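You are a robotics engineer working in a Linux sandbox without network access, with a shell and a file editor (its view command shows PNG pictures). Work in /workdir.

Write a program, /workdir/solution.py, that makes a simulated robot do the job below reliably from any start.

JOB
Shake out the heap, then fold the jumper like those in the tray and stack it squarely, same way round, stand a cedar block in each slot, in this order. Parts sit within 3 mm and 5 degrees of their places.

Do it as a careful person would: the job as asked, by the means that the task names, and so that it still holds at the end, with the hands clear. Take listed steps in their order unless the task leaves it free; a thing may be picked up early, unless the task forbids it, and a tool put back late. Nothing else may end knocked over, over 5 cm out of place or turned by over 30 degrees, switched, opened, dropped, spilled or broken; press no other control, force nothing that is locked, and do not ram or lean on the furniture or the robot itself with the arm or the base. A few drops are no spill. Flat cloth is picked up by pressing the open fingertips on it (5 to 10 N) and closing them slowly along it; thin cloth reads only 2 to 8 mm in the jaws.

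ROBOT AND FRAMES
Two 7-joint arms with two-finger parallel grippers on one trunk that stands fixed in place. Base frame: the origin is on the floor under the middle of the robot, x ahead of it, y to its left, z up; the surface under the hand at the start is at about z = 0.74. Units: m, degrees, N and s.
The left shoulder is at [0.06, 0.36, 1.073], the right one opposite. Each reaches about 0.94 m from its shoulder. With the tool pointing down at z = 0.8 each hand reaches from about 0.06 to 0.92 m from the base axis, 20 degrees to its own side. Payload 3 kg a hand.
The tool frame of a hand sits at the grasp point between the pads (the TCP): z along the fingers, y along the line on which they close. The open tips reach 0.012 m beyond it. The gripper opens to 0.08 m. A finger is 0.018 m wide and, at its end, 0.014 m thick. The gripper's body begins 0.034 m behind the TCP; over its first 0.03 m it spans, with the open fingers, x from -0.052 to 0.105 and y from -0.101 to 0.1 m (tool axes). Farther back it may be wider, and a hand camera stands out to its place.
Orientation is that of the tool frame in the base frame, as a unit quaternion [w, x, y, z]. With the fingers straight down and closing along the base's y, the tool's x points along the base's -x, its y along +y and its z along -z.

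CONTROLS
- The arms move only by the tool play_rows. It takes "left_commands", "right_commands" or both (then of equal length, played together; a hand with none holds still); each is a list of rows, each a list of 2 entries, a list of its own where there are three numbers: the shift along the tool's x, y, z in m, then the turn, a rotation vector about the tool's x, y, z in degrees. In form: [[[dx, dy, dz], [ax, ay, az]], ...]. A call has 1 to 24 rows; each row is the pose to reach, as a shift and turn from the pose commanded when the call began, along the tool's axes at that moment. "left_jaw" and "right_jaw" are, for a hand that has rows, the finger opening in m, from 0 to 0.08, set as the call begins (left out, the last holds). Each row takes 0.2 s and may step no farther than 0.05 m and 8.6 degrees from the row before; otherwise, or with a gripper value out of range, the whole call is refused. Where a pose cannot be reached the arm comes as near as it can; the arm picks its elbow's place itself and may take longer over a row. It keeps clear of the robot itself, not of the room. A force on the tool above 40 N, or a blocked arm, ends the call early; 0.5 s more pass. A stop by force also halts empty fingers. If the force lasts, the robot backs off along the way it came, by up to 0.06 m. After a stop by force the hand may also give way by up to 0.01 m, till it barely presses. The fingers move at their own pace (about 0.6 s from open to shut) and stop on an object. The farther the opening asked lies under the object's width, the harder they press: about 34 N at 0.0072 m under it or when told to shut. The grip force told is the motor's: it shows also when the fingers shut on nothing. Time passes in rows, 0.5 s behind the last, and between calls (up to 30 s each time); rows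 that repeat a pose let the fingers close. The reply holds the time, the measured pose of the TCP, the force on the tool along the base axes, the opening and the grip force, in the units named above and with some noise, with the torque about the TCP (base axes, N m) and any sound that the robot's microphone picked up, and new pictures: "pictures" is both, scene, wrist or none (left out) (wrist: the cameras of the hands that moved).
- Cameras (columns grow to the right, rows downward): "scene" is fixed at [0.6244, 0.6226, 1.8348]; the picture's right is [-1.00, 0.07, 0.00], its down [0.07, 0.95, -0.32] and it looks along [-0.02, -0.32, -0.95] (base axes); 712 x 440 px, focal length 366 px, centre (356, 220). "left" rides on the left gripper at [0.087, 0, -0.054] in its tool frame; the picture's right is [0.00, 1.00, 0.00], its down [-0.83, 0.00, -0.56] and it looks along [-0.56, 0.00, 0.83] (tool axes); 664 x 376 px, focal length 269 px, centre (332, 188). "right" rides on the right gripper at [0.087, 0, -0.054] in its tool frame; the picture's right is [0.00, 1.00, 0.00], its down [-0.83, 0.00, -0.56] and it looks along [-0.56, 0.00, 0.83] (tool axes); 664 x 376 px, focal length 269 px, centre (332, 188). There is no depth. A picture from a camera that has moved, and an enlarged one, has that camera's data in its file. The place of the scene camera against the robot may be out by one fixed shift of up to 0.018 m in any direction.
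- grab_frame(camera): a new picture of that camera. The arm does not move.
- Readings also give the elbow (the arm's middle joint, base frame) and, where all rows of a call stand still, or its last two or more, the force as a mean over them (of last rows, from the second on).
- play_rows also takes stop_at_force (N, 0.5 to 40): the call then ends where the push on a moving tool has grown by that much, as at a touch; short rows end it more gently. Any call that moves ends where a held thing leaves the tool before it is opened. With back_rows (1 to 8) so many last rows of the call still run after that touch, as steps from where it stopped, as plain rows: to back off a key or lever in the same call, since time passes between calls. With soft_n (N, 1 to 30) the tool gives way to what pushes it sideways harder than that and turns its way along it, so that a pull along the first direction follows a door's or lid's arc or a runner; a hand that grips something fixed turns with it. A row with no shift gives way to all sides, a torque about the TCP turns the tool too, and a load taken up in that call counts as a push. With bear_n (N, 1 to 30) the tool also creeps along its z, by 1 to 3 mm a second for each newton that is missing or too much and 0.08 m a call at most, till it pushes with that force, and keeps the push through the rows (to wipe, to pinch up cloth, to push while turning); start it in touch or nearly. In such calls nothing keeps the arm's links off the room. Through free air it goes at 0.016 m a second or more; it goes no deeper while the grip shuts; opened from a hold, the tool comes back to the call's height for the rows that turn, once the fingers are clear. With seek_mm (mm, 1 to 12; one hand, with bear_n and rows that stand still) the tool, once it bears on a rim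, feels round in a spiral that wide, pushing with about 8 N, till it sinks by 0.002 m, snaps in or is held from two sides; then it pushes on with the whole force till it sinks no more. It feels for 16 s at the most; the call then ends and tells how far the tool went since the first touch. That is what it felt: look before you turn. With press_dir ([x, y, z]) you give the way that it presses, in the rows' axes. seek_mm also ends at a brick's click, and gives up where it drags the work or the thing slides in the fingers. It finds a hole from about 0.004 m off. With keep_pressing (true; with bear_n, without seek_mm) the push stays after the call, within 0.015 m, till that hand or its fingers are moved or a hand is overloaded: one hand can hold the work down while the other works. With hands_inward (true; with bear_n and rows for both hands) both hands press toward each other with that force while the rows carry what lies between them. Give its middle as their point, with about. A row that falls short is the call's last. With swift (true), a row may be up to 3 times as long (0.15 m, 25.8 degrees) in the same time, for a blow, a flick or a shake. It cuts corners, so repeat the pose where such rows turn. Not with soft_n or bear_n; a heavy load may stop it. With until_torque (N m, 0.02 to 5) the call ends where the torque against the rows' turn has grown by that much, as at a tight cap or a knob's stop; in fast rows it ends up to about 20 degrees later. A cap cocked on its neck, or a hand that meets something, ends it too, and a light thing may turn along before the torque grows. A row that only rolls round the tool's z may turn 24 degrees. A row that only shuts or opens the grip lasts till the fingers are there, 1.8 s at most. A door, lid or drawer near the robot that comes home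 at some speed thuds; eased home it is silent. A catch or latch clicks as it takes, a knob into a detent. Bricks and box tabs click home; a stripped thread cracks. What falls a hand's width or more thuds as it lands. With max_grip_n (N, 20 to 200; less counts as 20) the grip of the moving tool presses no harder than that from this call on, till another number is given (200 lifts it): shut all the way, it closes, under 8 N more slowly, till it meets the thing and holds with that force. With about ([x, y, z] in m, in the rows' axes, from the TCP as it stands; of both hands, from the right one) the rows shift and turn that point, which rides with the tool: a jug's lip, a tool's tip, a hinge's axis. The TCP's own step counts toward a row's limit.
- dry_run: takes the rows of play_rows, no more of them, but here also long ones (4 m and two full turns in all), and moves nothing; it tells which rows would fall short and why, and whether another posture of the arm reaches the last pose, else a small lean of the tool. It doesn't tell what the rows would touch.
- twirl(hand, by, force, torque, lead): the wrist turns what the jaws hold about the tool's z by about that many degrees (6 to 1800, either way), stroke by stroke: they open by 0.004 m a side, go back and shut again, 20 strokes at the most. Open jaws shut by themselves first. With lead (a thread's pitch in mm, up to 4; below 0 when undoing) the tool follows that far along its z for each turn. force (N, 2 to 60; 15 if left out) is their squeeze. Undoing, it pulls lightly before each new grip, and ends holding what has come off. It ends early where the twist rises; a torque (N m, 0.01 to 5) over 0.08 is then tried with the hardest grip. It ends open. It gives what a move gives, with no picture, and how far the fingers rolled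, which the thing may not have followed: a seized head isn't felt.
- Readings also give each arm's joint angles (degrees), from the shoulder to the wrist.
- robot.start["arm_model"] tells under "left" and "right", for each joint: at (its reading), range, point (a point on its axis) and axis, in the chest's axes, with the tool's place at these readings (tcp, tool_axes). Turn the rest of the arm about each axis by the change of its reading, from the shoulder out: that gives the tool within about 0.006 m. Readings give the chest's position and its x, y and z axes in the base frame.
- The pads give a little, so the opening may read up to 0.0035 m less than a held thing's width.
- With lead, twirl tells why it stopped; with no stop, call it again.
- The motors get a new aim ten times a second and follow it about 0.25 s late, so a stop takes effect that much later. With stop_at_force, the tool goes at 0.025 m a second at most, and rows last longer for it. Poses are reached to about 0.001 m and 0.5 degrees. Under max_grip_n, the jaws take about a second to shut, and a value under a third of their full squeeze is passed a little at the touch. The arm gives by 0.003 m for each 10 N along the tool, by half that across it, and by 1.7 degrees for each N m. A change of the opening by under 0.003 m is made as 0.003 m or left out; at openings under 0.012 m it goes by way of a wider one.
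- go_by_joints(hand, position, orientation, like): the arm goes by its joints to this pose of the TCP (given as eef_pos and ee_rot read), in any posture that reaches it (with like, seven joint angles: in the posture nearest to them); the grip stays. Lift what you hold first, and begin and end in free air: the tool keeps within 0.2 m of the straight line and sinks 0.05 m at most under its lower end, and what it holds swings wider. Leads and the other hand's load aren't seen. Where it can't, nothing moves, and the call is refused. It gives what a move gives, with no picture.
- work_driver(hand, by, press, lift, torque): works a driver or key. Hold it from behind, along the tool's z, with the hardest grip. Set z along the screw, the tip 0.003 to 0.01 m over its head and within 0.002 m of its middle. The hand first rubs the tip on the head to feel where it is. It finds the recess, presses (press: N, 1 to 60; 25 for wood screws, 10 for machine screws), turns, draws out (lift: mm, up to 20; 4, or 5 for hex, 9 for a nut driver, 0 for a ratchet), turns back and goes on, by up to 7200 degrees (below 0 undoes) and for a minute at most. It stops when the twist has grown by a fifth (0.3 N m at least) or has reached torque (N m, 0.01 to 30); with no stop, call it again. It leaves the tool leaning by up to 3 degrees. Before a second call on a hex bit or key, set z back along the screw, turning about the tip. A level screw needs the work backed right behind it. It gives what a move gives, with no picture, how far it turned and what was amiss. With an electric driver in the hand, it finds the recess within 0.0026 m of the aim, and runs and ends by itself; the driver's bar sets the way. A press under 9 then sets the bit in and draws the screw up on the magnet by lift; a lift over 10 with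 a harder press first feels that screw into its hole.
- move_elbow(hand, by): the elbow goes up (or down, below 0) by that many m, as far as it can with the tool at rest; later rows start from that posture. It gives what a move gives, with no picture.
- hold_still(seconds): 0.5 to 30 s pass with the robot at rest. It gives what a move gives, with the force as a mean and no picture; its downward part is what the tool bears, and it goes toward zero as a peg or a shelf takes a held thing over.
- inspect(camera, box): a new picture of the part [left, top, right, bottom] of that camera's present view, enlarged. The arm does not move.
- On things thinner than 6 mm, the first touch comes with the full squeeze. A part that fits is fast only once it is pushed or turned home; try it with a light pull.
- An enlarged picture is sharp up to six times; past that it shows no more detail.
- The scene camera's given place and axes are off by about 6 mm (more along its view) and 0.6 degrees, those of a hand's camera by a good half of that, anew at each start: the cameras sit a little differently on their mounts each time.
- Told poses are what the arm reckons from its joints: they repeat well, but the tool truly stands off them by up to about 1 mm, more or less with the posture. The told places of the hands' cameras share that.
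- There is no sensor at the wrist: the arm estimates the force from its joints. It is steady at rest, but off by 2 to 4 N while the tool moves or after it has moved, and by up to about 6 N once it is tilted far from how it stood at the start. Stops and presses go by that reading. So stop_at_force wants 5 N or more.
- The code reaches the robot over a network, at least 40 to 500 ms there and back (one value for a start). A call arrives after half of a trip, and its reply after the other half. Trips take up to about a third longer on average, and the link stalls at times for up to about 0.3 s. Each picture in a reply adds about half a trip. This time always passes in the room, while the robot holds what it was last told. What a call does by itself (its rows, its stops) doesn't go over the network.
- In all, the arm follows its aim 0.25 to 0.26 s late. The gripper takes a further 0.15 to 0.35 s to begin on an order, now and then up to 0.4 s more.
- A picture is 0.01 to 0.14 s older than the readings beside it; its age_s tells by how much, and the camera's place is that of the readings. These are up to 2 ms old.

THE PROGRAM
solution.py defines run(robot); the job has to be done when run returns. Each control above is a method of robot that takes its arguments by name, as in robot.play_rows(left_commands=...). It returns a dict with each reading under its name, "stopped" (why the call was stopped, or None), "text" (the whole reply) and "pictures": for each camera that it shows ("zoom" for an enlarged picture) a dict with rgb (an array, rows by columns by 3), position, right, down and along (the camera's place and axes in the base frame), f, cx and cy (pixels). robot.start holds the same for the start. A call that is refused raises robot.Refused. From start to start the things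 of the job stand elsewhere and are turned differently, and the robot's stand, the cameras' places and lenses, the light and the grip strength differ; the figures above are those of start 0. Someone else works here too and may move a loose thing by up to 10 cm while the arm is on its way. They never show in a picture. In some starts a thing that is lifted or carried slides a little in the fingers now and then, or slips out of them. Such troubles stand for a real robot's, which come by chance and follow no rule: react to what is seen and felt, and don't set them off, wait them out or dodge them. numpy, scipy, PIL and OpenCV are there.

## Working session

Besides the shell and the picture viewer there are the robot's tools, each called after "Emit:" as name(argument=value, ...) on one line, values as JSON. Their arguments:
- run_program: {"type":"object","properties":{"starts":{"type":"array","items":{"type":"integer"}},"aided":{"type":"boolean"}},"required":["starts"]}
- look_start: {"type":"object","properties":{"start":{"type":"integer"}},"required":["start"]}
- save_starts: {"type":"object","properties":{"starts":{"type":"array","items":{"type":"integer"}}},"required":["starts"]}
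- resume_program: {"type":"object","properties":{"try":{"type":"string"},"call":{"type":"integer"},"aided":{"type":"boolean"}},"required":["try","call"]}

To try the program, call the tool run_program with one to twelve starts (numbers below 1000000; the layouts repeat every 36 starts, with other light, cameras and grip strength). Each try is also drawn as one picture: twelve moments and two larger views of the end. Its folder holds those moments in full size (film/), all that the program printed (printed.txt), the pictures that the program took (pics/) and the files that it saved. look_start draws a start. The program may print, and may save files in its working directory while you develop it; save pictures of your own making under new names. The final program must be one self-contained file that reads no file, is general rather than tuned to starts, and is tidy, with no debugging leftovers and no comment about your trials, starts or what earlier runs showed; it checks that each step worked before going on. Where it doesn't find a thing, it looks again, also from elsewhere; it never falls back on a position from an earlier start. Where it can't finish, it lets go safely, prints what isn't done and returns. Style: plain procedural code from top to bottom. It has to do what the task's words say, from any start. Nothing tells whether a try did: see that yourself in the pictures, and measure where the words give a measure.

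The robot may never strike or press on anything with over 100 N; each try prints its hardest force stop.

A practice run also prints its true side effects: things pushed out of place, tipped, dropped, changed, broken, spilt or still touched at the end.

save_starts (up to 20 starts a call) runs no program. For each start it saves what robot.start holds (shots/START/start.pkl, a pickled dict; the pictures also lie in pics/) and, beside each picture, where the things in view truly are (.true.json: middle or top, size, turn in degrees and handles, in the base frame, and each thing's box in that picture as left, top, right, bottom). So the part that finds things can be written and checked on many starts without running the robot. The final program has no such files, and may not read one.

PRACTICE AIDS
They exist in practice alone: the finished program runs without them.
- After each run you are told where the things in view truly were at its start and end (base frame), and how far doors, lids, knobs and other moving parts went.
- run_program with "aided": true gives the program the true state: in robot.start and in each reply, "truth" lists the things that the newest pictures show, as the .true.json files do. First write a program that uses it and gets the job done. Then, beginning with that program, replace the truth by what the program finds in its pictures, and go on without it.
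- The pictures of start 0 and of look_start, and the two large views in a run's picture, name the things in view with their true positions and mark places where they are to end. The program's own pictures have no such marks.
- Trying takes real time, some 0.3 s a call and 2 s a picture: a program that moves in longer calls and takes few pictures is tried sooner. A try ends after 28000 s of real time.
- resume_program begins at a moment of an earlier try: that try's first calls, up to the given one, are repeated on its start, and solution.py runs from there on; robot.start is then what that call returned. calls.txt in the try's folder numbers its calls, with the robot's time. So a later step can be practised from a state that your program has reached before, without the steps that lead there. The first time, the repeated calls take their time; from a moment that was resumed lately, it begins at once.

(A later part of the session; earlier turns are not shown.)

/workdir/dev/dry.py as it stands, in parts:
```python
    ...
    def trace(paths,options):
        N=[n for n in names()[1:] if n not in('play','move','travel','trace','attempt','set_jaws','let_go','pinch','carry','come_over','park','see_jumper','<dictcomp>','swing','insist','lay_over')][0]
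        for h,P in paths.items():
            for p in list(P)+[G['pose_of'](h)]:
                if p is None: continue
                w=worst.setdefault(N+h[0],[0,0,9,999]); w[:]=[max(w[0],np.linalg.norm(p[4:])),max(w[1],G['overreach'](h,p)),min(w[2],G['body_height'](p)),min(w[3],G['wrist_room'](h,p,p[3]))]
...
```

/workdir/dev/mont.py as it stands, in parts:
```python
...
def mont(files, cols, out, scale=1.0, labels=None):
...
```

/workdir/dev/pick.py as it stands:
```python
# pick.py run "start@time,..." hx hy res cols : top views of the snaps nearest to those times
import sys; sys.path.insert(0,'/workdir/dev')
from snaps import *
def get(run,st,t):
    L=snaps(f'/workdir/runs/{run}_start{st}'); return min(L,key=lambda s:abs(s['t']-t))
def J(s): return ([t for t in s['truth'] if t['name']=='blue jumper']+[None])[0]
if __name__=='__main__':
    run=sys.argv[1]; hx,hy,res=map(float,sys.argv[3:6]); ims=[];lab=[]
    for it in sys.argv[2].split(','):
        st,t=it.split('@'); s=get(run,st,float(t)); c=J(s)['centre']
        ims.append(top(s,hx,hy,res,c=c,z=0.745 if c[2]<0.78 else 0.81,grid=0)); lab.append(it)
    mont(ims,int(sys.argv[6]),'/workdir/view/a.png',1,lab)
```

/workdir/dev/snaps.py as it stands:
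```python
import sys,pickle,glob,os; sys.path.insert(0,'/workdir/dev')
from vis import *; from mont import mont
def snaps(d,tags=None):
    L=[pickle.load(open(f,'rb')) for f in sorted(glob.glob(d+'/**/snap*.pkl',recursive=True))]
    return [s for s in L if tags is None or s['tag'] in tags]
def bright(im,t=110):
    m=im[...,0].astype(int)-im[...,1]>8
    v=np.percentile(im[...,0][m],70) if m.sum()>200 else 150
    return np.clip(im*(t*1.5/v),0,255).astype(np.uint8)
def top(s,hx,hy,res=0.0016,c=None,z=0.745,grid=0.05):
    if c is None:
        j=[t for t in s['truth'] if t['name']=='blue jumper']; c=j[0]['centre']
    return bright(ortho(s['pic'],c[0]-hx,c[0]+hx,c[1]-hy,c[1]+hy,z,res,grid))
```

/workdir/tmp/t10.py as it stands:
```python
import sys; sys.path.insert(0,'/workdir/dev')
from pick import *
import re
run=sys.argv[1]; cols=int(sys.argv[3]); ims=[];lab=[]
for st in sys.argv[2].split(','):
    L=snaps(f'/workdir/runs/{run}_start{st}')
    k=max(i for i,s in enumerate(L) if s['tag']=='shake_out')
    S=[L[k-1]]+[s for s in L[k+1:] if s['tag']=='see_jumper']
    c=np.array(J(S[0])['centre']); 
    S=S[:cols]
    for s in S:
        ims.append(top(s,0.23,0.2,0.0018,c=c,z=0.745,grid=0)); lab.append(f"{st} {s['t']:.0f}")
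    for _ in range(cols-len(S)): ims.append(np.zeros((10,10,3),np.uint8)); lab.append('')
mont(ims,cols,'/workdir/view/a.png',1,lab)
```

View /workdir/view/a.png

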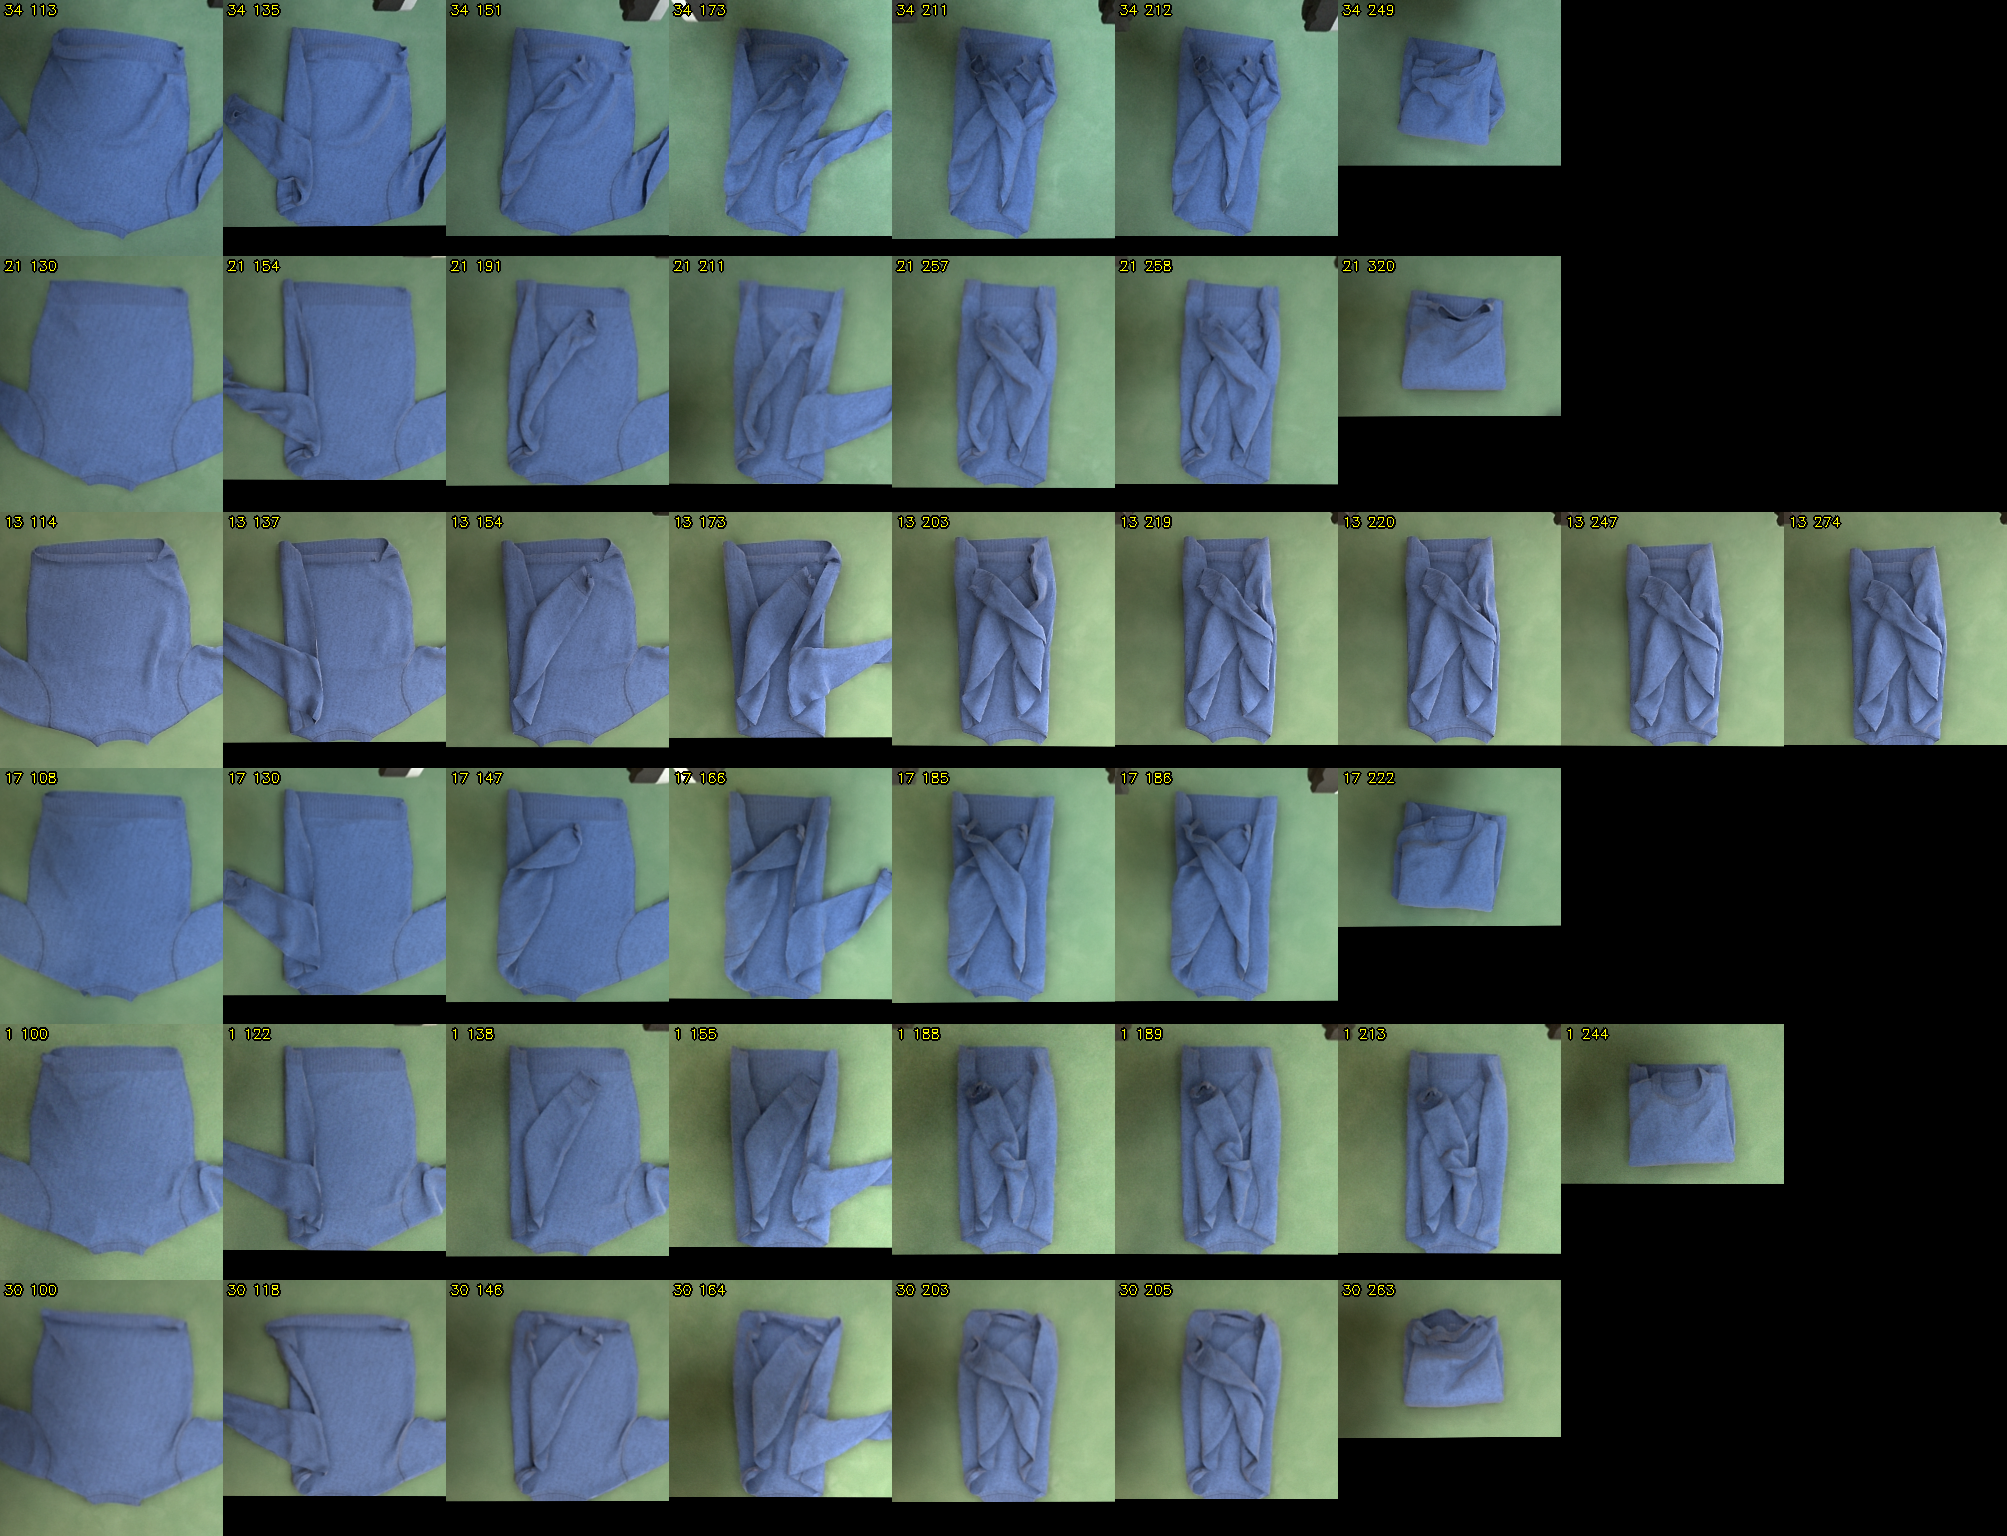

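```bash
cd /workdir && python3 tmp/t10.py 013 2,15,22,9 8; grep -H "STOP" runs/013_start*/trace.txt | cut -c1-420; for s in 2 15; do echo == $s; tail -12 runs/013_start$s/trace.txt | cut -c1-420; done
```

```text
runs/013_start0/trace.txt: 53  139.0 move<pinch<insist n4 {'right_jaw': 0.03} | r [0.496, 0.096, 0.781, 13, 0, 0] F[0.5, 0.7, 0.8] w0.0298 q[46, 40, 0, 107, -1, 34, 34] STOP stopped in row 4 (right hand): the force on the tool passed its limit at 40 N (the readings are from after the 
runs/013_start1/trace.txt:144  312.9 move<insert_block<stand_blocks n1 {'stop_at_force': 8} | r [0.617, -0.489, 0.792, 180, 1, 0] F[-1.0, -0.5, 2.2] w0.0335 q[-20, 31, 6, 122, -6, 26, -189] STOP stopped in row 1 (right hand): the force on the tool changed by as much as was asked; the commanded pose now l 
runs/013_start1/trace.txt:157  333.6 move<insert_block<stand_blocks n1 {'stop_at_force': 8} | r [0.617, -0.436, 0.794, 181, 0, 0] F[1.6, 0.4, 2.2] w0.0333 q[-9, 30, 1, 124, -2, 26, -187] STOP stopped in row 1 (right hand): the force on the tool changed by as much as was asked; the commanded pose now l 
runs/013_start1/trace.txt:190  399.9 move<set_aside<stand_blocks n2 {'stop_at_force': 7} | r [0.48, -0.09, 0.758, 123, 0, 0] F[-0.9, 0.0, 2.4] w0.0333 q[25, 29, 6, 135, -12, 17, -82] STOP stopped in row 2 (right hand): the force on the tool changed by as much as was asked; the commanded pose now l 
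runs/013_start1/trace.txt:199  415.2 move<stand_up<stand_blocks n1 {'stop_at_force': 7} | r [0.48, -0.088, 0.78, 123, 34, -52] F[0.4, 0.3, 0.0] w0.0335 q[52, 38, -2, 119, -63, 70, -24] STOP stopped in row 1 (right hand): the force on the tool changed by as much as was asked; the commanded pose now l 
runs/013_start1/trace.txt:212  439.1 move<insert_block<stand_blocks n1 {'stop_at_force': 8} | r [0.617, -0.328, 0.796, 180, 0, 0] F[0.5, -0.6, 1.6] w0.0333 q[1, 29, 2, 125, -2, 26, -176] STOP stopped in row 1 (right hand): the force on the tool changed by as much as was asked; the commanded pose now l 
runs/013_start13/trace.txt: 13   32.2 set_jaws<pinch<take_end n3 {'bear_n': 7, 'left_jaw': 0.0} | l [0.766, 0.326, 0.752, 68, 0, 0] F[-0.1, 0.4, -1.0] w0.0224 q[3, 54, 0, 85, 0, 42, 70] STOP stopped in row 1 (left hand): the force on the tool passed its limit at 40 N (the readings are from after the  
runs/013_start2/trace.txt: 13   27.1 set_jaws<pinch<take_end n3 {'bear_n': 7, 'left_jaw': 0.0} | l [0.772, 0.218, 0.752, 83, 0, 0] F[-0.3, -0.5, 1.0] w0.0300 q[12, 57, -1, 78, 2, 45, 94] STOP stopped in row 1 (left hand): the force on the tool passed its limit at 40 N (the readings are from after the  
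runs/013_start2/trace.txt: 14   28.4 set_jaws<pinch<take_end n3 {'bear_n': 7, 'left_jaw': 0.0} | l [0.772, 0.217, 0.752, 83, 0, 0] F[-3.2, 0.1, 4.0] w0.0036 q[12, 57, -2, 78, 2, 45, 94] STOP stopped in row 1 (left hand): the force on the tool passed its limit at 40 N (the readings are from after the  
runs/013_start22/trace.txt: 13   32.8 set_jaws<pinch<take_end n3 {'bear_n': 7, 'left_jaw': 0.0} | l [0.817, 0.255, 0.754, 69, 0, 0] F[-0.7, 0.0, -1.5] w0.0337 q[9, 66, -2, 62, 2, 53, 76] STOP stopped in row 1 (left hand): the force on the tool passed its limit at 40 N (the readings are from after the  
runs/013_start28/trace.txt: 13   30.5 set_jaws<pinch<take_end n3 {'bear_n': 7, 'left_jaw': 0.0} | l [0.702, 0.185, 0.752, 76, 0, 0] F[-0.9, 0.5, 0.9] w0.0031 q[16, 48, -1, 97, 1, 35, 91] STOP stopped in row 1 (left hand): the force on the tool passed its limit at 40 N (the readings are from after the  
runs/013_start30/trace.txt:149  332.4 move<insert_block<stand_blocks n1 {'stop_at_force': 8} | r [0.566, -0.488, 0.81, 181, 1, 0] F[0.6, -1.1, -1.4] w0.0333 q[-46, 27, 29, 132, -28, 27, -176] STOP stopped in row 1 (right hand): the force on the tool changed by as much as was asked; the commanded pose now l 
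runs/013_start30/trace.txt:163  377.5 move<insert_block<stand_blocks n1 {'stop_at_force': 8} | r [0.567, -0.434, 0.793, 182, -1, 0] F[-0.3, -1.5, 0.2] w0.0333 q[-42, 29, 30, 132, -34, 27, -167] STOP stopped in row 1 (right hand): the force on the tool changed by as much as was asked; the commanded pose now l 
runs/013_start30/trace.txt:175  398.1 move<set_aside<stand_blocks n2 {'stop_at_force': 7} | r [0.481, -0.093, 0.784, 123, 0, 0] F[0.5, 0.6, 1.2] w0.0214 q[17, 25, 13, 136, -16, 20, -79] STOP stopped in row 2 (right hand): the force on the tool changed by as much as was asked; the commanded pose now l 
runs/013_start30/trace.txt:188  423.7 move<insert_block<stand_blocks n1 {'stop_at_force': 8} | r [0.568, -0.38, 0.796, 183, -1, 0] F[-0.2, -0.4, 0.8] w0.0333 q[9, 24, -10, 134, 10, 23, -192] STOP stopped in row 1 (right hand): the force on the tool changed by as much as was asked; the commanded pose now l 
runs/013_start30/trace.txt:202  450.6 move<insert_block<stand_blocks n1 {'stop_at_force': 8} | r [0.568, -0.326, 0.79, 182, 0, 0] F[0.3, -0.5, 0.8] w0.0336 q[-7, 25, 9, 134, -10, 21, -171] STOP stopped in row 1 (right hand): the force on the tool changed by as much as was asked; the commanded pose now l 
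runs/013_start34/trace.txt: 13   32.9 set_jaws<pinch<take_end n3 {'bear_n': 7, 'left_jaw': 0.0} | l [0.794, 0.522, 0.752, 76, 0, 0] F[-1.7, -1.9, 2.7] w0.0034 q[-12, 63, -1, 68, 2, 50, 63] STOP stopped in row 1 (left hand): the force on the tool passed its limit at 40 N (the readings are from after the  
runs/013_start9/trace.txt: 13   28.2 set_jaws<pinch<take_end n3 {'bear_n': 7, 'left_jaw': 0.0} | l [0.711, 0.298, 0.752, 90, 0, 0] F[0.7, -1.8, -1.7] w0.0476 q[7, 46, -1, 100, 2, 34, 94] STOP stopped in row 1 (left hand): the force on the tool passed its limit at 40 N (the readings are from after the  
== 2
 79  179.9 attempt<travel<come_over n0 {'goal': [0.451, 0.212, 0.914, -93.773, -0.987, -14.967]} | l [0.451, 0.212, 0.914, -94, -1, -15] F[-0.8, 0.5, -0.1] w0.0798 q[40, -7, -22, 154, 24, 31, -96]  
 80  182.0 attempt<travel<come_over n0 {'goal': [0.436, -0.022, 0.914, 86.227, 0.987, 14.967]} | r [0.436, -0.021, 0.913, 86, 1, 15] F[0.5, 0.5, 0.5] w0.0400 q[23, 5, 18, 142, 22, 24, -64]  
 81  183.4 move<pinch<fold_in_half n4 {'left_jaw': 0.045, 'right_jaw': 0.045} | l [0.451, 0.161, 0.767, -94, -1, -15] F[-1.3, 1.1, -0.6] w0.0448 q[39, 23, -8, 143, 68, 17, -128] | r [0.435, 0.029, 0.768, 86, 1, 15] F[-0.2, 0.2, -1.3] w0.0449 q[29, 32, 17, 133, 19, 5, -62]  
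 82  184.8 pinch<fold_in_half<insist n4 {'bear_n': 7} | l [0.451, 0.16, 0.758, -94, -1, -15] F[-0.8, 0.9, 1.8] w0.0447 q[39, 25, -7, 142, 70, 17, -130] | r [0.436, 0.031, 0.758, 86, 1, 15] F[0.7, 0.8, 3.7] w0.0449 q[30, 34, 16, 132, 19, 4, -62]  
 83  186.2 pinch<fold_in_half<insist n4 {'bear_n': 7} | l [0.451, 0.159, 0.757, -94, 0, -15] F[-1.2, 2.1, 6.9] w0.0447 q[38, 25, -7, 142, 71, 16, -130] | r [0.436, 0.032, 0.758, 86, 1, 15] F[0.1, 0.1, 6.4] w0.0449 q[30, 34, 17, 132, 19, 4, -62]  
 84  192.2 set_jaws<pinch<fold_in_half n3 {'bear_n': 7, 'left_jaw': 0.0, 'right_jaw': 0.0} | l [0.451, 0.158, 0.757, -94, -1, -15] F[1.3, 0.6, 6.9] w0.0000 q[38, 25, -7, 142, 70, 17, -129] | r [0.437, 0.032, 0.758, 86, 2, 15] F[0.0, 0.1, 7.3] w0.0027 q[30, 34, 16, 132, 19, 3, -62]  
 85  194.6 set_jaws<let_go<pinch n1 {'left_jaw': 0.045, 'right_jaw': 0.045} | l [0.451, 0.158, 0.758, -94, -1, -15] F[-1.0, 0.1, 0.3] w0.0451 q[38, 25, -7, 142, 70, 17, -129] | r [0.437, 0.032, 0.759, 86, 2, 15] F[-0.3, -0.4, 1.2] w0.0451 q[30, 34, 16, 132, 19, 3, -62]  
 86  195.7 move<let_go<pinch n3 {} | l [0.45, 0.158, 0.804, -94, -1, -15] F[-0.8, -0.3, -0.7] w0.0452 q[42, 16, -11, 146, 58, 19, -118] | r [0.436, 0.032, 0.804, 86, 1, 15] F[0.7, 0.2, -1.9] w0.0452 q[30, 26, 16, 134, 18, 9, -60]  
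 87  196.9 move<travel<park n3 {} | r [0.437, 0.032, 0.911, 86, 1, 15] F[0.9, -0.3, -1.2] w0.0452 q[29, 10, 17, 136, 18, 23, -57]  SHORT ['right hand out of reach, approached as far as the arm can: row 3 (row 3: the arm would meet the other arm; short by 0.008 m and 0.0 degrees)']
 88  197.7 move<travel<park n1 {} | r [0.437, 0.032, 0.912, 86, 1, 15] F[-0.3, 0.0, -0.3] w0.0452 q[29, 10, 17, 136, 18, 24, -57]  SHORT ['right hand out of reach, approached as far as the arm can: row 1 (row 1: the arm would meet the other arm; short by 0.009 m and 0.0 degrees)']
 89  198.4 move<travel<park n1 {} | r [0.437, 0.032, 0.911, 86, 1, 15] F[-0.4, 0.0, -0.5] w0.0452 q[29, 10, 17, 136, 18, 24, -57]  SHORT ['right hand out of reach, approached as far as the arm can: row 1 (row 1: the arm would meet the other arm; short by 0.009 m and 0.0 degrees)']
 90  199.2 move<travel<park n1 {} | r [0.437, 0.032, 0.911, 86, 1, 15] F[-0.3, 0.0, -0.3] w0.0452 q[29, 10, 17, 136, 18, 24, -57]  SHORT ['right hand out of reach, approached as far as the arm can: row 1 (row 1: the arm would meet the other arm; short by 0.009 m and 0.0 degrees)']
== 15
 84  177.7 attempt<travel<come_over n0 {'goal': [0.455, 0.265, 0.914, -86.556, 0.901, -14.973]} | l [0.455, 0.264, 0.914, -87, 1, -15] F[-0.2, 1.5, -1.1] w0.0795 q[36, -9, -26, 156, 22, 30, -95]  
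 85  180.1 attempt<travel<come_over n0 {'goal': [0.459, 0.031, 0.914, 93.444, -0.901, 14.973]} | r [0.459, 0.031, 0.914, 94, -1, 15] F[-0.8, -0.5, 0.2] w0.0396 q[18, 13, 25, 132, 14, 27, -63]  
 86  182.3 move<pinch<fold_in_half n4 {'left_jaw': 0.045, 'right_jaw': 0.045} | l [0.454, 0.216, 0.768, -87, 1, -15] F[-2.4, 2.1, -2.6] w0.0445 q[40, 22, -15, 145, 73, 19, -131] | r [0.458, 0.081, 0.767, 94, -1, 15] F[0.2, -0.3, 0.3] w0.0447 q[28, 38, 18, 122, 4, 12, -56]  
 87  183.7 pinch<fold_in_half<insist n4 {'bear_n': 7} | l [0.455, 0.214, 0.758, -87, 1, -15] F[-1.7, 1.8, 2.4] w0.0445 q[39, 24, -13, 144, 76, 19, -134] | r [0.459, 0.083, 0.758, 94, -1, 15] F[-0.1, 0.1, 2.0] w0.0447 q[28, 39, 18, 121, 4, 12, -55]  
 88  185.1 pinch<fold_in_half<insist n4 {'bear_n': 7} | l [0.455, 0.213, 0.757, -86, 1, -15] F[-2.1, 3.0, 6.3] w0.0444 q[39, 24, -13, 144, 77, 18, -134] | r [0.459, 0.085, 0.757, 93, -1, 15] F[0.5, -1.2, 4.8] w0.0447 q[29, 40, 17, 121, 3, 11, -55]  
 89  186.8 set_jaws<pinch<fold_in_half n3 {'bear_n': 7, 'left_jaw': 0.0, 'right_jaw': 0.0} | l [0.456, 0.212, 0.758, -87, 1, -15] F[-0.1, -0.1, 9.2] w0.0000 q[39, 24, -13, 144, 76, 19, -134] | r [0.459, 0.085, 0.757, 93, 0, 15] F[0.9, -1.4, 5.8] w0.0031 q[29, 40, 17, 121, 3, 11, -55]  
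 90  189.5 set_jaws<let_go<pinch n1 {'left_jaw': 0.045, 'right_jaw': 0.045} | l [0.456, 0.212, 0.759, -87, 1, -15] F[-3.2, -0.3, -0.3] w0.0445 q[39, 24, -13, 144, 76, 18, -134] | r [0.459, 0.085, 0.757, 93, 0, 15] F[-0.4, -0.3, 1.9] w0.0444 q[29, 39, 17, 121, 3, 11, -55]  
 91  190.8 move<let_go<pinch n3 {} | l [0.455, 0.213, 0.804, -87, 1, -15] F[-2.5, 0.8, -3.4] w0.0447 q[42, 15, -18, 149, 61, 20, -120] | r [0.459, 0.084, 0.804, 93, -1, 15] F[-0.1, -0.1, 0.1] w0.0445 q[27, 33, 20, 123, 4, 16, -55]  
 92  192.0 move<travel<park n3 {} | r [0.459, 0.084, 0.908, 93, -1, 15] F[-0.6, -0.3, 0.7] w0.0445 q[23, 19, 24, 125, 8, 28, -55]  SHORT ['right hand out of reach, approached as far as the arm can: row 3 (row 3: the arm would meet the other arm; short by 0.012 m and 0.0 degrees)']
 93  192.8 move<travel<park n1 {} | r [0.459, 0.084, 0.908, 93, -1, 15] F[-0.4, -0.5, 0.9] w0.0445 q[23, 19, 24, 125, 8, 28, -55]  SHORT ['right hand out of reach, approached as far as the arm can: row 1 (row 1: the arm would meet the other arm; short by 0.012 m and 0.0 degrees)']
 94  193.7 move<travel<park n1 {} | r [0.459, 0.084, 0.908, 93, -1, 15] F[-0.5, -0.6, 1.0] w0.0445 q[23, 19, 24, 125, 8, 28, -55]  SHORT ['right hand out of reach, approached as far as the arm can: row 1 (row 1: the arm would meet the other arm; short by 0.012 m and 0.0 degrees)']
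 95  194.5 move<travel<park n1 {} | r [0.459, 0.084, 0.908, 93, -1, 15] F[-0.7, -0.4, 1.0] w0.0445 q[23, 19, 24, 125, 8, 28, -55]  SHORT ['right hand out of reach, approached as far as the arm can: row 1 (row 1: the arm would meet the other arm; short by 0.012 m and 0.0 degrees)']
```

View /workdir/view/a.png

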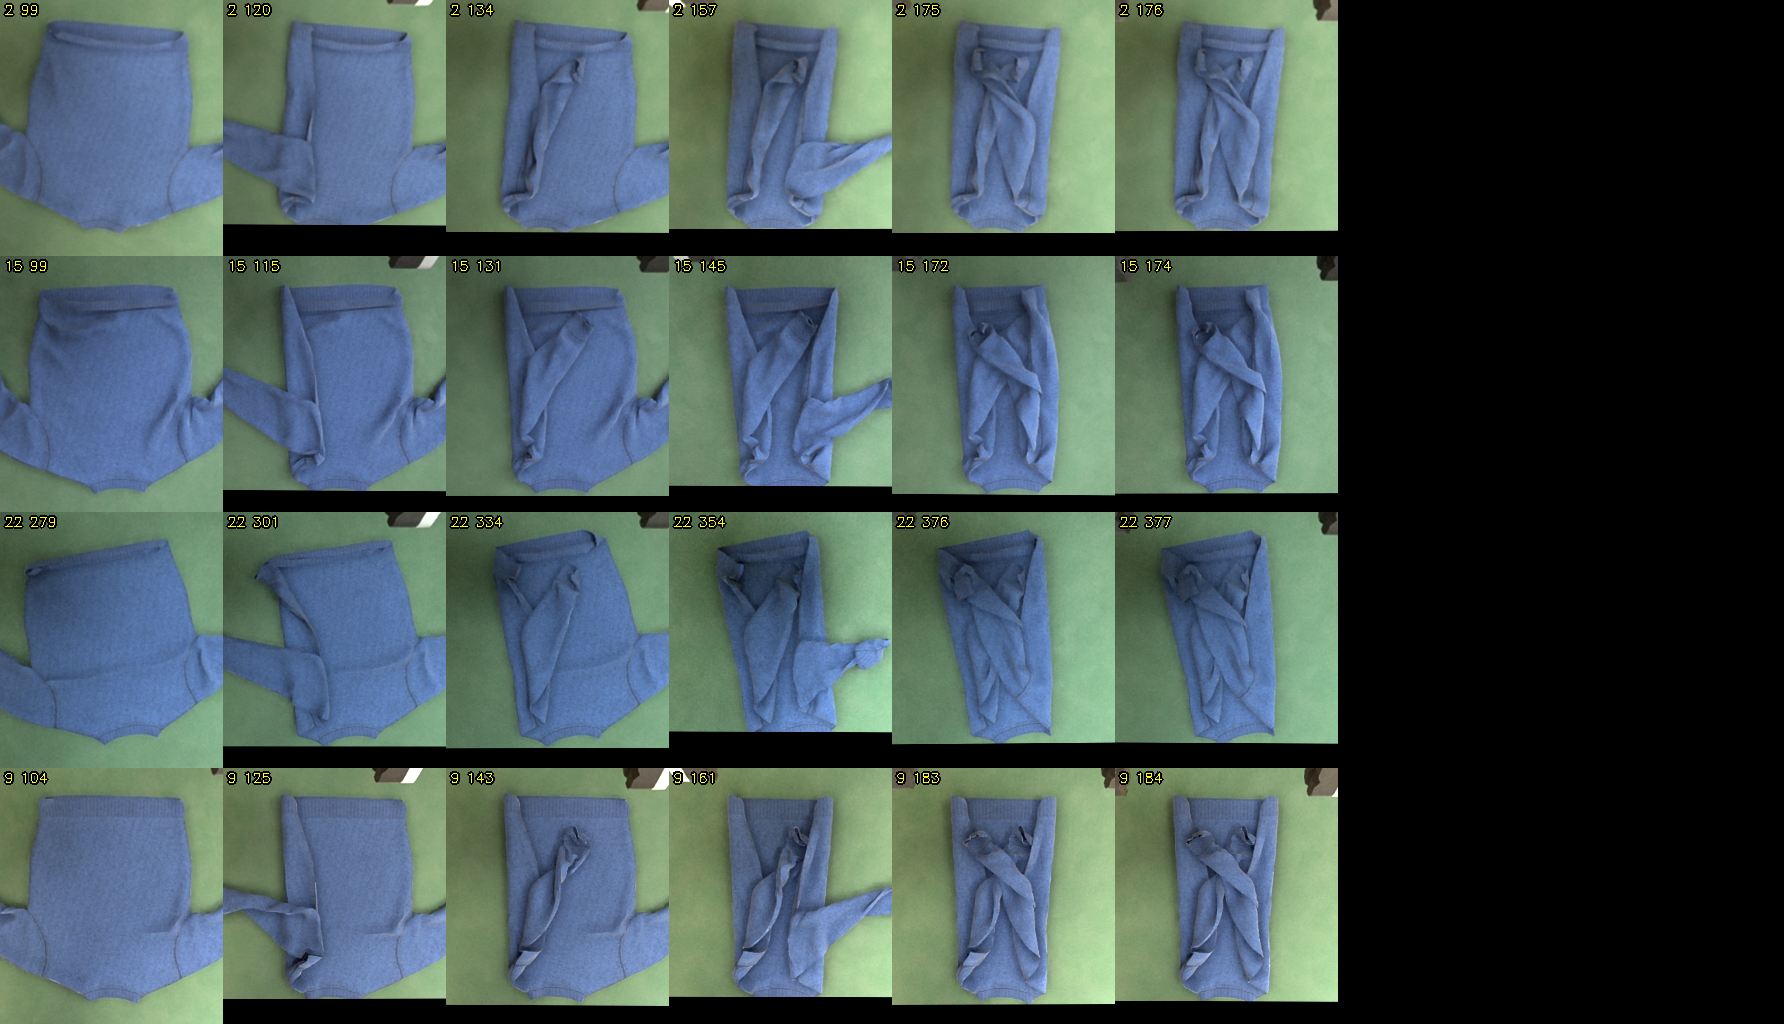

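```bash
cd /workdir && for s in 13 2 22 34 9 28; do echo == $s; sed -n 10,15p runs/013_start$s/trace.txt | cut -c1-200; done; sed -n 50,56p runs/013_start0/trace.txt | cut -c1-260; cat > tmp/t11.py <<'E'
import sys; sys.path.insert(0,'/workdir/dev')
from pick import *
import re,cv2
run=sys.argv[1]; fn=sys.argv[3]; ims=[];lab=[]
for st in sys.argv[2].split(','):
    L=snaps(f'/workdir/runs/{run}_start{st}')
    for l in open(f'/workdir/runs/{run}_start{st}/trace.txt'):
        if 'set_jaws<pinch<'+fn not in l: continue
        t=float(l.split()[1]); s=[x for x in L if x['t']<t and x['tag']=='see_jumper'][-1]
        H=re.findall(r'\| (\w) (\[.*?\]) F\[.*?\] w([\d.]+)',l)
        P=[np.array(eval(h[1])) for h in H]; c=np.mean(P,0)[:2]+[0.02,0]
        res=0.0006; hx,hy=0.07,0.12
        im=top(s,hx,hy,res,c=c,z=0.745,grid=0).copy()
        for h,p in zip(H,P):
            tip=p[:2]+0.012*np.sin(np.radians(p[4:6])); a=np.radians(p[3]); f=np.array([np.cos(a),np.sin(a)]); g=np.array([-f[1],f[0]])
            for sg in(-1,1):
                q=[tip+sg*g*d+f*e for d,e in((0.0225,-0.009),(0.0225,0.009),(0.0365,0.009),(0.0365,-0.009))]
                q=np.array([[(c[1]+hy-v[1])/res,(c[0]+hx-v[0])/res] for v in q]).astype(np.int32)
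                cv2.polylines(im,[q],True,(255,0,0) if float(h[2])<0.0009 else (255,255,0),1)
        ims.append(im); lab.append(f"{st} {t:.0f} "+' '.join('%.1f/%.0f'%(1000*float(h[2]),1000*(p[2]-0.754)) for h,p in zip(H,P)))
mont(ims,4,'/workdir/view/a.png',1,lab)
E
python3 tmp/t11.py 013 34,21,13,2,17,1,15,22,9,30 fold_in_half
```

```text
== 13
 10   27.5 move<pinch<take_end n4 {'left_jaw': 0.05} | l [0.764, 0.326, 0.767, 68, 0, 0] F[0.2, 1.5, -0.5] w0.0500 q[3, 52, 0, 86, 0, 42, 70]  
 11   29.1 pinch<take_end<insist n4 {'bear_n': 7} | l [0.765, 0.326, 0.755, 68, 0, 0] F[1.0, 0.7, -0.8] w0.0500 q[3, 53, 0, 86, 0, 41, 70]  
 12   30.8 pinch<take_end<insist n4 {'bear_n': 7} | l [0.766, 0.326, 0.752, 68, 0, 0] F[2.4, 0.8, 5.0] w0.0502 q[3, 54, 0, 85, 0, 41, 70]  
 13   32.2 set_jaws<pinch<take_end n3 {'bear_n': 7, 'left_jaw': 0.0} | l [0.766, 0.326, 0.752, 68, 0, 0] F[-0.1, 0.4, -1.0] w0.0224 q[3, 54, 0, 85, 0, 42, 70] STOP stopped in row 1 (left hand): the fo
 14   34.4 set_jaws<pinch<take_end n3 {'bear_n': 7, 'left_jaw': 0.0} | l [0.766, 0.325, 0.752, 68, 0, 0] F[-3.7, 0.9, 6.7] w0.0027 q[3, 54, 0, 85, 1, 42, 70]  
 15   37.8 move<drape<shake_out n12 {} | l [0.675, 0.196, 1.236, 37, 0, 0] F[1.3, 0.3, -2.9] w0.0027 q[10, 16, 6, 73, -1, 91, 52]  
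== 2
 10   23.2 move<pinch<take_end n4 {'left_jaw': 0.05} | l [0.771, 0.218, 0.768, 83, 0, 0] F[-0.4, -0.2, -0.2] w0.0500 q[12, 55, -1, 80, 2, 45, 94]  
 11   24.6 pinch<take_end<insist n4 {'bear_n': 7} | l [0.771, 0.218, 0.755, 83, 0, 0] F[0.4, -0.1, -0.4] w0.0500 q[12, 56, -1, 79, 2, 44, 94]  
 12   26.0 pinch<take_end<insist n4 {'bear_n': 7} | l [0.771, 0.218, 0.752, 83, 0, 0] F[-3.0, 0.5, 6.6] w0.0504 q[12, 57, -1, 79, 2, 44, 94]  
 13   27.1 set_jaws<pinch<take_end n3 {'bear_n': 7, 'left_jaw': 0.0} | l [0.772, 0.218, 0.752, 83, 0, 0] F[-0.3, -0.5, 1.0] w0.0300 q[12, 57, -1, 78, 2, 45, 94] STOP stopped in row 1 (left hand): the 
 14   28.4 set_jaws<pinch<take_end n3 {'bear_n': 7, 'left_jaw': 0.0} | l [0.772, 0.217, 0.752, 83, 0, 0] F[-3.2, 0.1, 4.0] w0.0036 q[12, 57, -2, 78, 2, 45, 94] STOP stopped in row 1 (left hand): the f
 15   29.5 set_jaws<pinch<take_end n3 {'bear_n': 7, 'left_jaw': 0.0} | l [0.772, 0.217, 0.752, 83, 0, 0] F[-4.3, 0.8, 7.8] w0.0036 q[12, 57, -2, 78, 2, 45, 94]  
== 22
 10   28.3 move<pinch<take_end n4 {'left_jaw': 0.05} | l [0.817, 0.256, 0.767, 69, 0, 0] F[-0.1, -1.1, -0.1] w0.0500 q[9, 64, -1, 64, 2, 53, 76]  
 11   29.9 pinch<take_end<insist n4 {'bear_n': 7} | l [0.816, 0.256, 0.756, 69, 0, 0] F[-1.6, 0.2, 0.3] w0.0500 q[9, 65, -1, 63, 2, 52, 76]  
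 12   31.5 pinch<take_end<insist n4 {'bear_n': 7} | l [0.817, 0.255, 0.753, 69, 0, 0] F[-0.6, 0.9, 5.3] w0.0500 q[9, 65, -2, 62, 2, 52, 76]  
 13   32.8 set_jaws<pinch<take_end n3 {'bear_n': 7, 'left_jaw': 0.0} | l [0.817, 0.255, 0.754, 69, 0, 0] F[-0.7, 0.0, -1.5] w0.0337 q[9, 66, -2, 62, 2, 53, 76] STOP stopped in row 1 (left hand): the f
 14   35.0 set_jaws<pinch<take_end n3 {'bear_n': 7, 'left_jaw': 0.0} | l [0.818, 0.255, 0.753, 69, 0, 0] F[-4.7, -0.2, 6.9] w0.0029 q[9, 66, -2, 62, 2, 52, 76]  
 15   38.2 move<drape<shake_out n12 {} | l [0.714, 0.153, 1.229, 32, 1, 0] F[-0.3, 1.0, -1.3] w0.0027 q[15, 27, 5, 57, -2, 94, 50]  
== 34
 10   27.5 move<pinch<take_end n4 {'left_jaw': 0.05} | l [0.795, 0.523, 0.767, 76, 0, 0] F[-0.2, -0.9, 1.2] w0.0500 q[-12, 61, -1, 68, 1, 51, 63]  
 11   29.0 pinch<take_end<insist n4 {'bear_n': 7} | l [0.795, 0.522, 0.761, 76, 0, 0] F[-1.1, -1.4, 0.5] w0.0500 q[-12, 62, -1, 68, 2, 50, 63]  
 12   30.6 pinch<take_end<insist n4 {'bear_n': 7} | l [0.795, 0.522, 0.752, 76, 0, 0] F[-1.6, -0.9, 2.4] w0.0500 q[-12, 63, -1, 67, 2, 50, 63]  
 13   32.9 set_jaws<pinch<take_end n3 {'bear_n': 7, 'left_jaw': 0.0} | l [0.794, 0.522, 0.752, 76, 0, 0] F[-1.7, -1.9, 2.7] w0.0034 q[-12, 63, -1, 68, 2, 50, 63] STOP stopped in row 1 (left hand): the
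 14   34.2 set_jaws<pinch<take_end n3 {'bear_n': 7, 'left_jaw': 0.0} | l [0.796, 0.522, 0.752, 76, 0, 0] F[-3.9, -1.5, 6.9] w0.0034 q[-12, 63, -1, 67, 2, 50, 63]  
 15   37.5 move<drape<shake_out n12 {} | l [0.697, 0.369, 1.236, 36, 0, 0] F[-0.7, -0.6, -0.8] w0.0032 q[-5, 16, 5, 73, -1, 91, 36]  
== 9
 10   24.3 move<pinch<take_end n4 {'left_jaw': 0.05} | l [0.711, 0.298, 0.768, 90, 0, 0] F[0.0, -2.3, 1.1] w0.0499 q[7, 44, -1, 101, 2, 35, 95]  
 11   25.7 pinch<take_end<insist n4 {'bear_n': 7} | l [0.711, 0.298, 0.759, 90, 0, 0] F[2.5, -3.1, 0.7] w0.0499 q[7, 45, -1, 101, 2, 34, 95]  
 12   27.2 pinch<take_end<insist n4 {'bear_n': 7} | l [0.711, 0.298, 0.752, 90, 0, 0] F[1.8, -3.1, 2.6] w0.0502 q[7, 46, -1, 100, 2, 34, 95]  
 13   28.2 set_jaws<pinch<take_end n3 {'bear_n': 7, 'left_jaw': 0.0} | l [0.711, 0.298, 0.752, 90, 0, 0] F[0.7, -1.8, -1.7] w0.0476 q[7, 46, -1, 100, 2, 34, 94] STOP stopped in row 1 (left hand): the 
 14   30.2 set_jaws<pinch<take_end n3 {'bear_n': 7, 'left_jaw': 0.0} | l [0.711, 0.298, 0.752, 90, 0, 0] F[-2.8, -1.0, 6.2] w0.0032 q[7, 46, -1, 100, 2, 34, 94]  
 15   33.4 move<drape<shake_out n12 {} | l [0.638, 0.175, 1.238, 59, 0, 0] F[1.8, -2.0, -1.2] w0.0032 q[14, 10, 4, 82, -1, 89, 78]  
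== 28
 10   26.1 move<pinch<take_end n4 {'left_jaw': 0.05} | l [0.702, 0.185, 0.768, 76, 0, 0] F[-1.3, -0.2, 0.9] w0.0501 q[16, 46, -1, 98, 1, 36, 91]  
 11   27.5 pinch<take_end<insist n4 {'bear_n': 7} | l [0.702, 0.185, 0.756, 76, 0, 0] F[0.0, -0.4, 0.6] w0.0501 q[16, 47, -1, 98, 1, 36, 91]  
 12   29.0 pinch<take_end<insist n4 {'bear_n': 7} | l [0.702, 0.185, 0.752, 76, 0, 0] F[-3.0, 0.4, 7.3] w0.0501 q[16, 48, -1, 97, 1, 35, 91]  
 13   30.5 set_jaws<pinch<take_end n3 {'bear_n': 7, 'left_jaw': 0.0} | l [0.702, 0.185, 0.752, 76, 0, 0] F[-0.9, 0.5, 0.9] w0.0031 q[16, 48, -1, 97, 1, 35, 91] STOP stopped in row 1 (left hand): the f
 14   31.8 set_jaws<pinch<take_end n3 {'bear_n': 7, 'left_jaw': 0.0} | l [0.702, 0.185, 0.752, 76, 0, 0] F[-4.6, 1.6, 9.1] w0.0031 q[16, 48, -1, 97, 1, 35, 91]  
 15   35.0 move<drape<shake_out n13 {} | l [0.619, 0.03, 1.272, 28, 0, 0] F[0.3, 1.2, -1.2] w0.0028 q[25, 22, 8, 59, -3, 99, 60]  
 50  132.2 move<drape<shake_out n21 {} | l [0.499, 0.7, 1.081, -115, 0, 0] F[-2.2, 0.8, 0.6] w0.0021 q[-21, 1, -17, 116, 0, 63, -153]  
 51  135.0 move<look<drape n10 {'pictures': 'wrist', 'right_jaw': 0.08} | r [0.54, 0.169, 1.009, 0, -20, 0] F[0.6, 1.2, 1.0] w0.0798 q[39, 47, 8, 57, 8, 91, 45]  
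 52  137.4 attempt<travel<take_cuff n0 {'goal': [0.496, 0.095, 0.912, 13.623, 0.0, 0.0]} | r [0.496, 0.095, 0.912, 14, 0, 0] F[1.0, 0.4, 0.5] w0.0798 q[46, 25, 0, 109, 0, 46, 33]  
 53  139.0 move<pinch<insist n4 {'right_jaw': 0.03} | r [0.496, 0.096, 0.781, 13, 0, 0] F[0.5, 0.7, 0.8] w0.0298 q[46, 40, 0, 107, -1, 34, 34] STOP stopped in row 4 (right hand): the force on the tool passed its limit at 40 N (the readings are from after the 
 54  139.8 set_jaws<let_go<attempt n1 {'right_jaw': 0.05} | r [0.496, 0.096, 0.782, 13, 0, 0] F[0.5, 1.4, 0.8] w0.0502 q[46, 39, 0, 107, -1, 34, 34]  
 55  141.0 move<let_go<attempt n3 {} | r [0.496, 0.096, 0.832, 13, 0, 0] F[0.7, 0.2, 0.6] w0.0502 q[46, 33, 1, 109, -1, 38, 34]  
 56  142.0 move<travel<park n2 {} | r [0.496, 0.096, 0.92, 13, 0, 0] F[0.4, 0.5, 0.0] w0.0502 q[45, 24, 1, 108, -1, 48, 34]  
```

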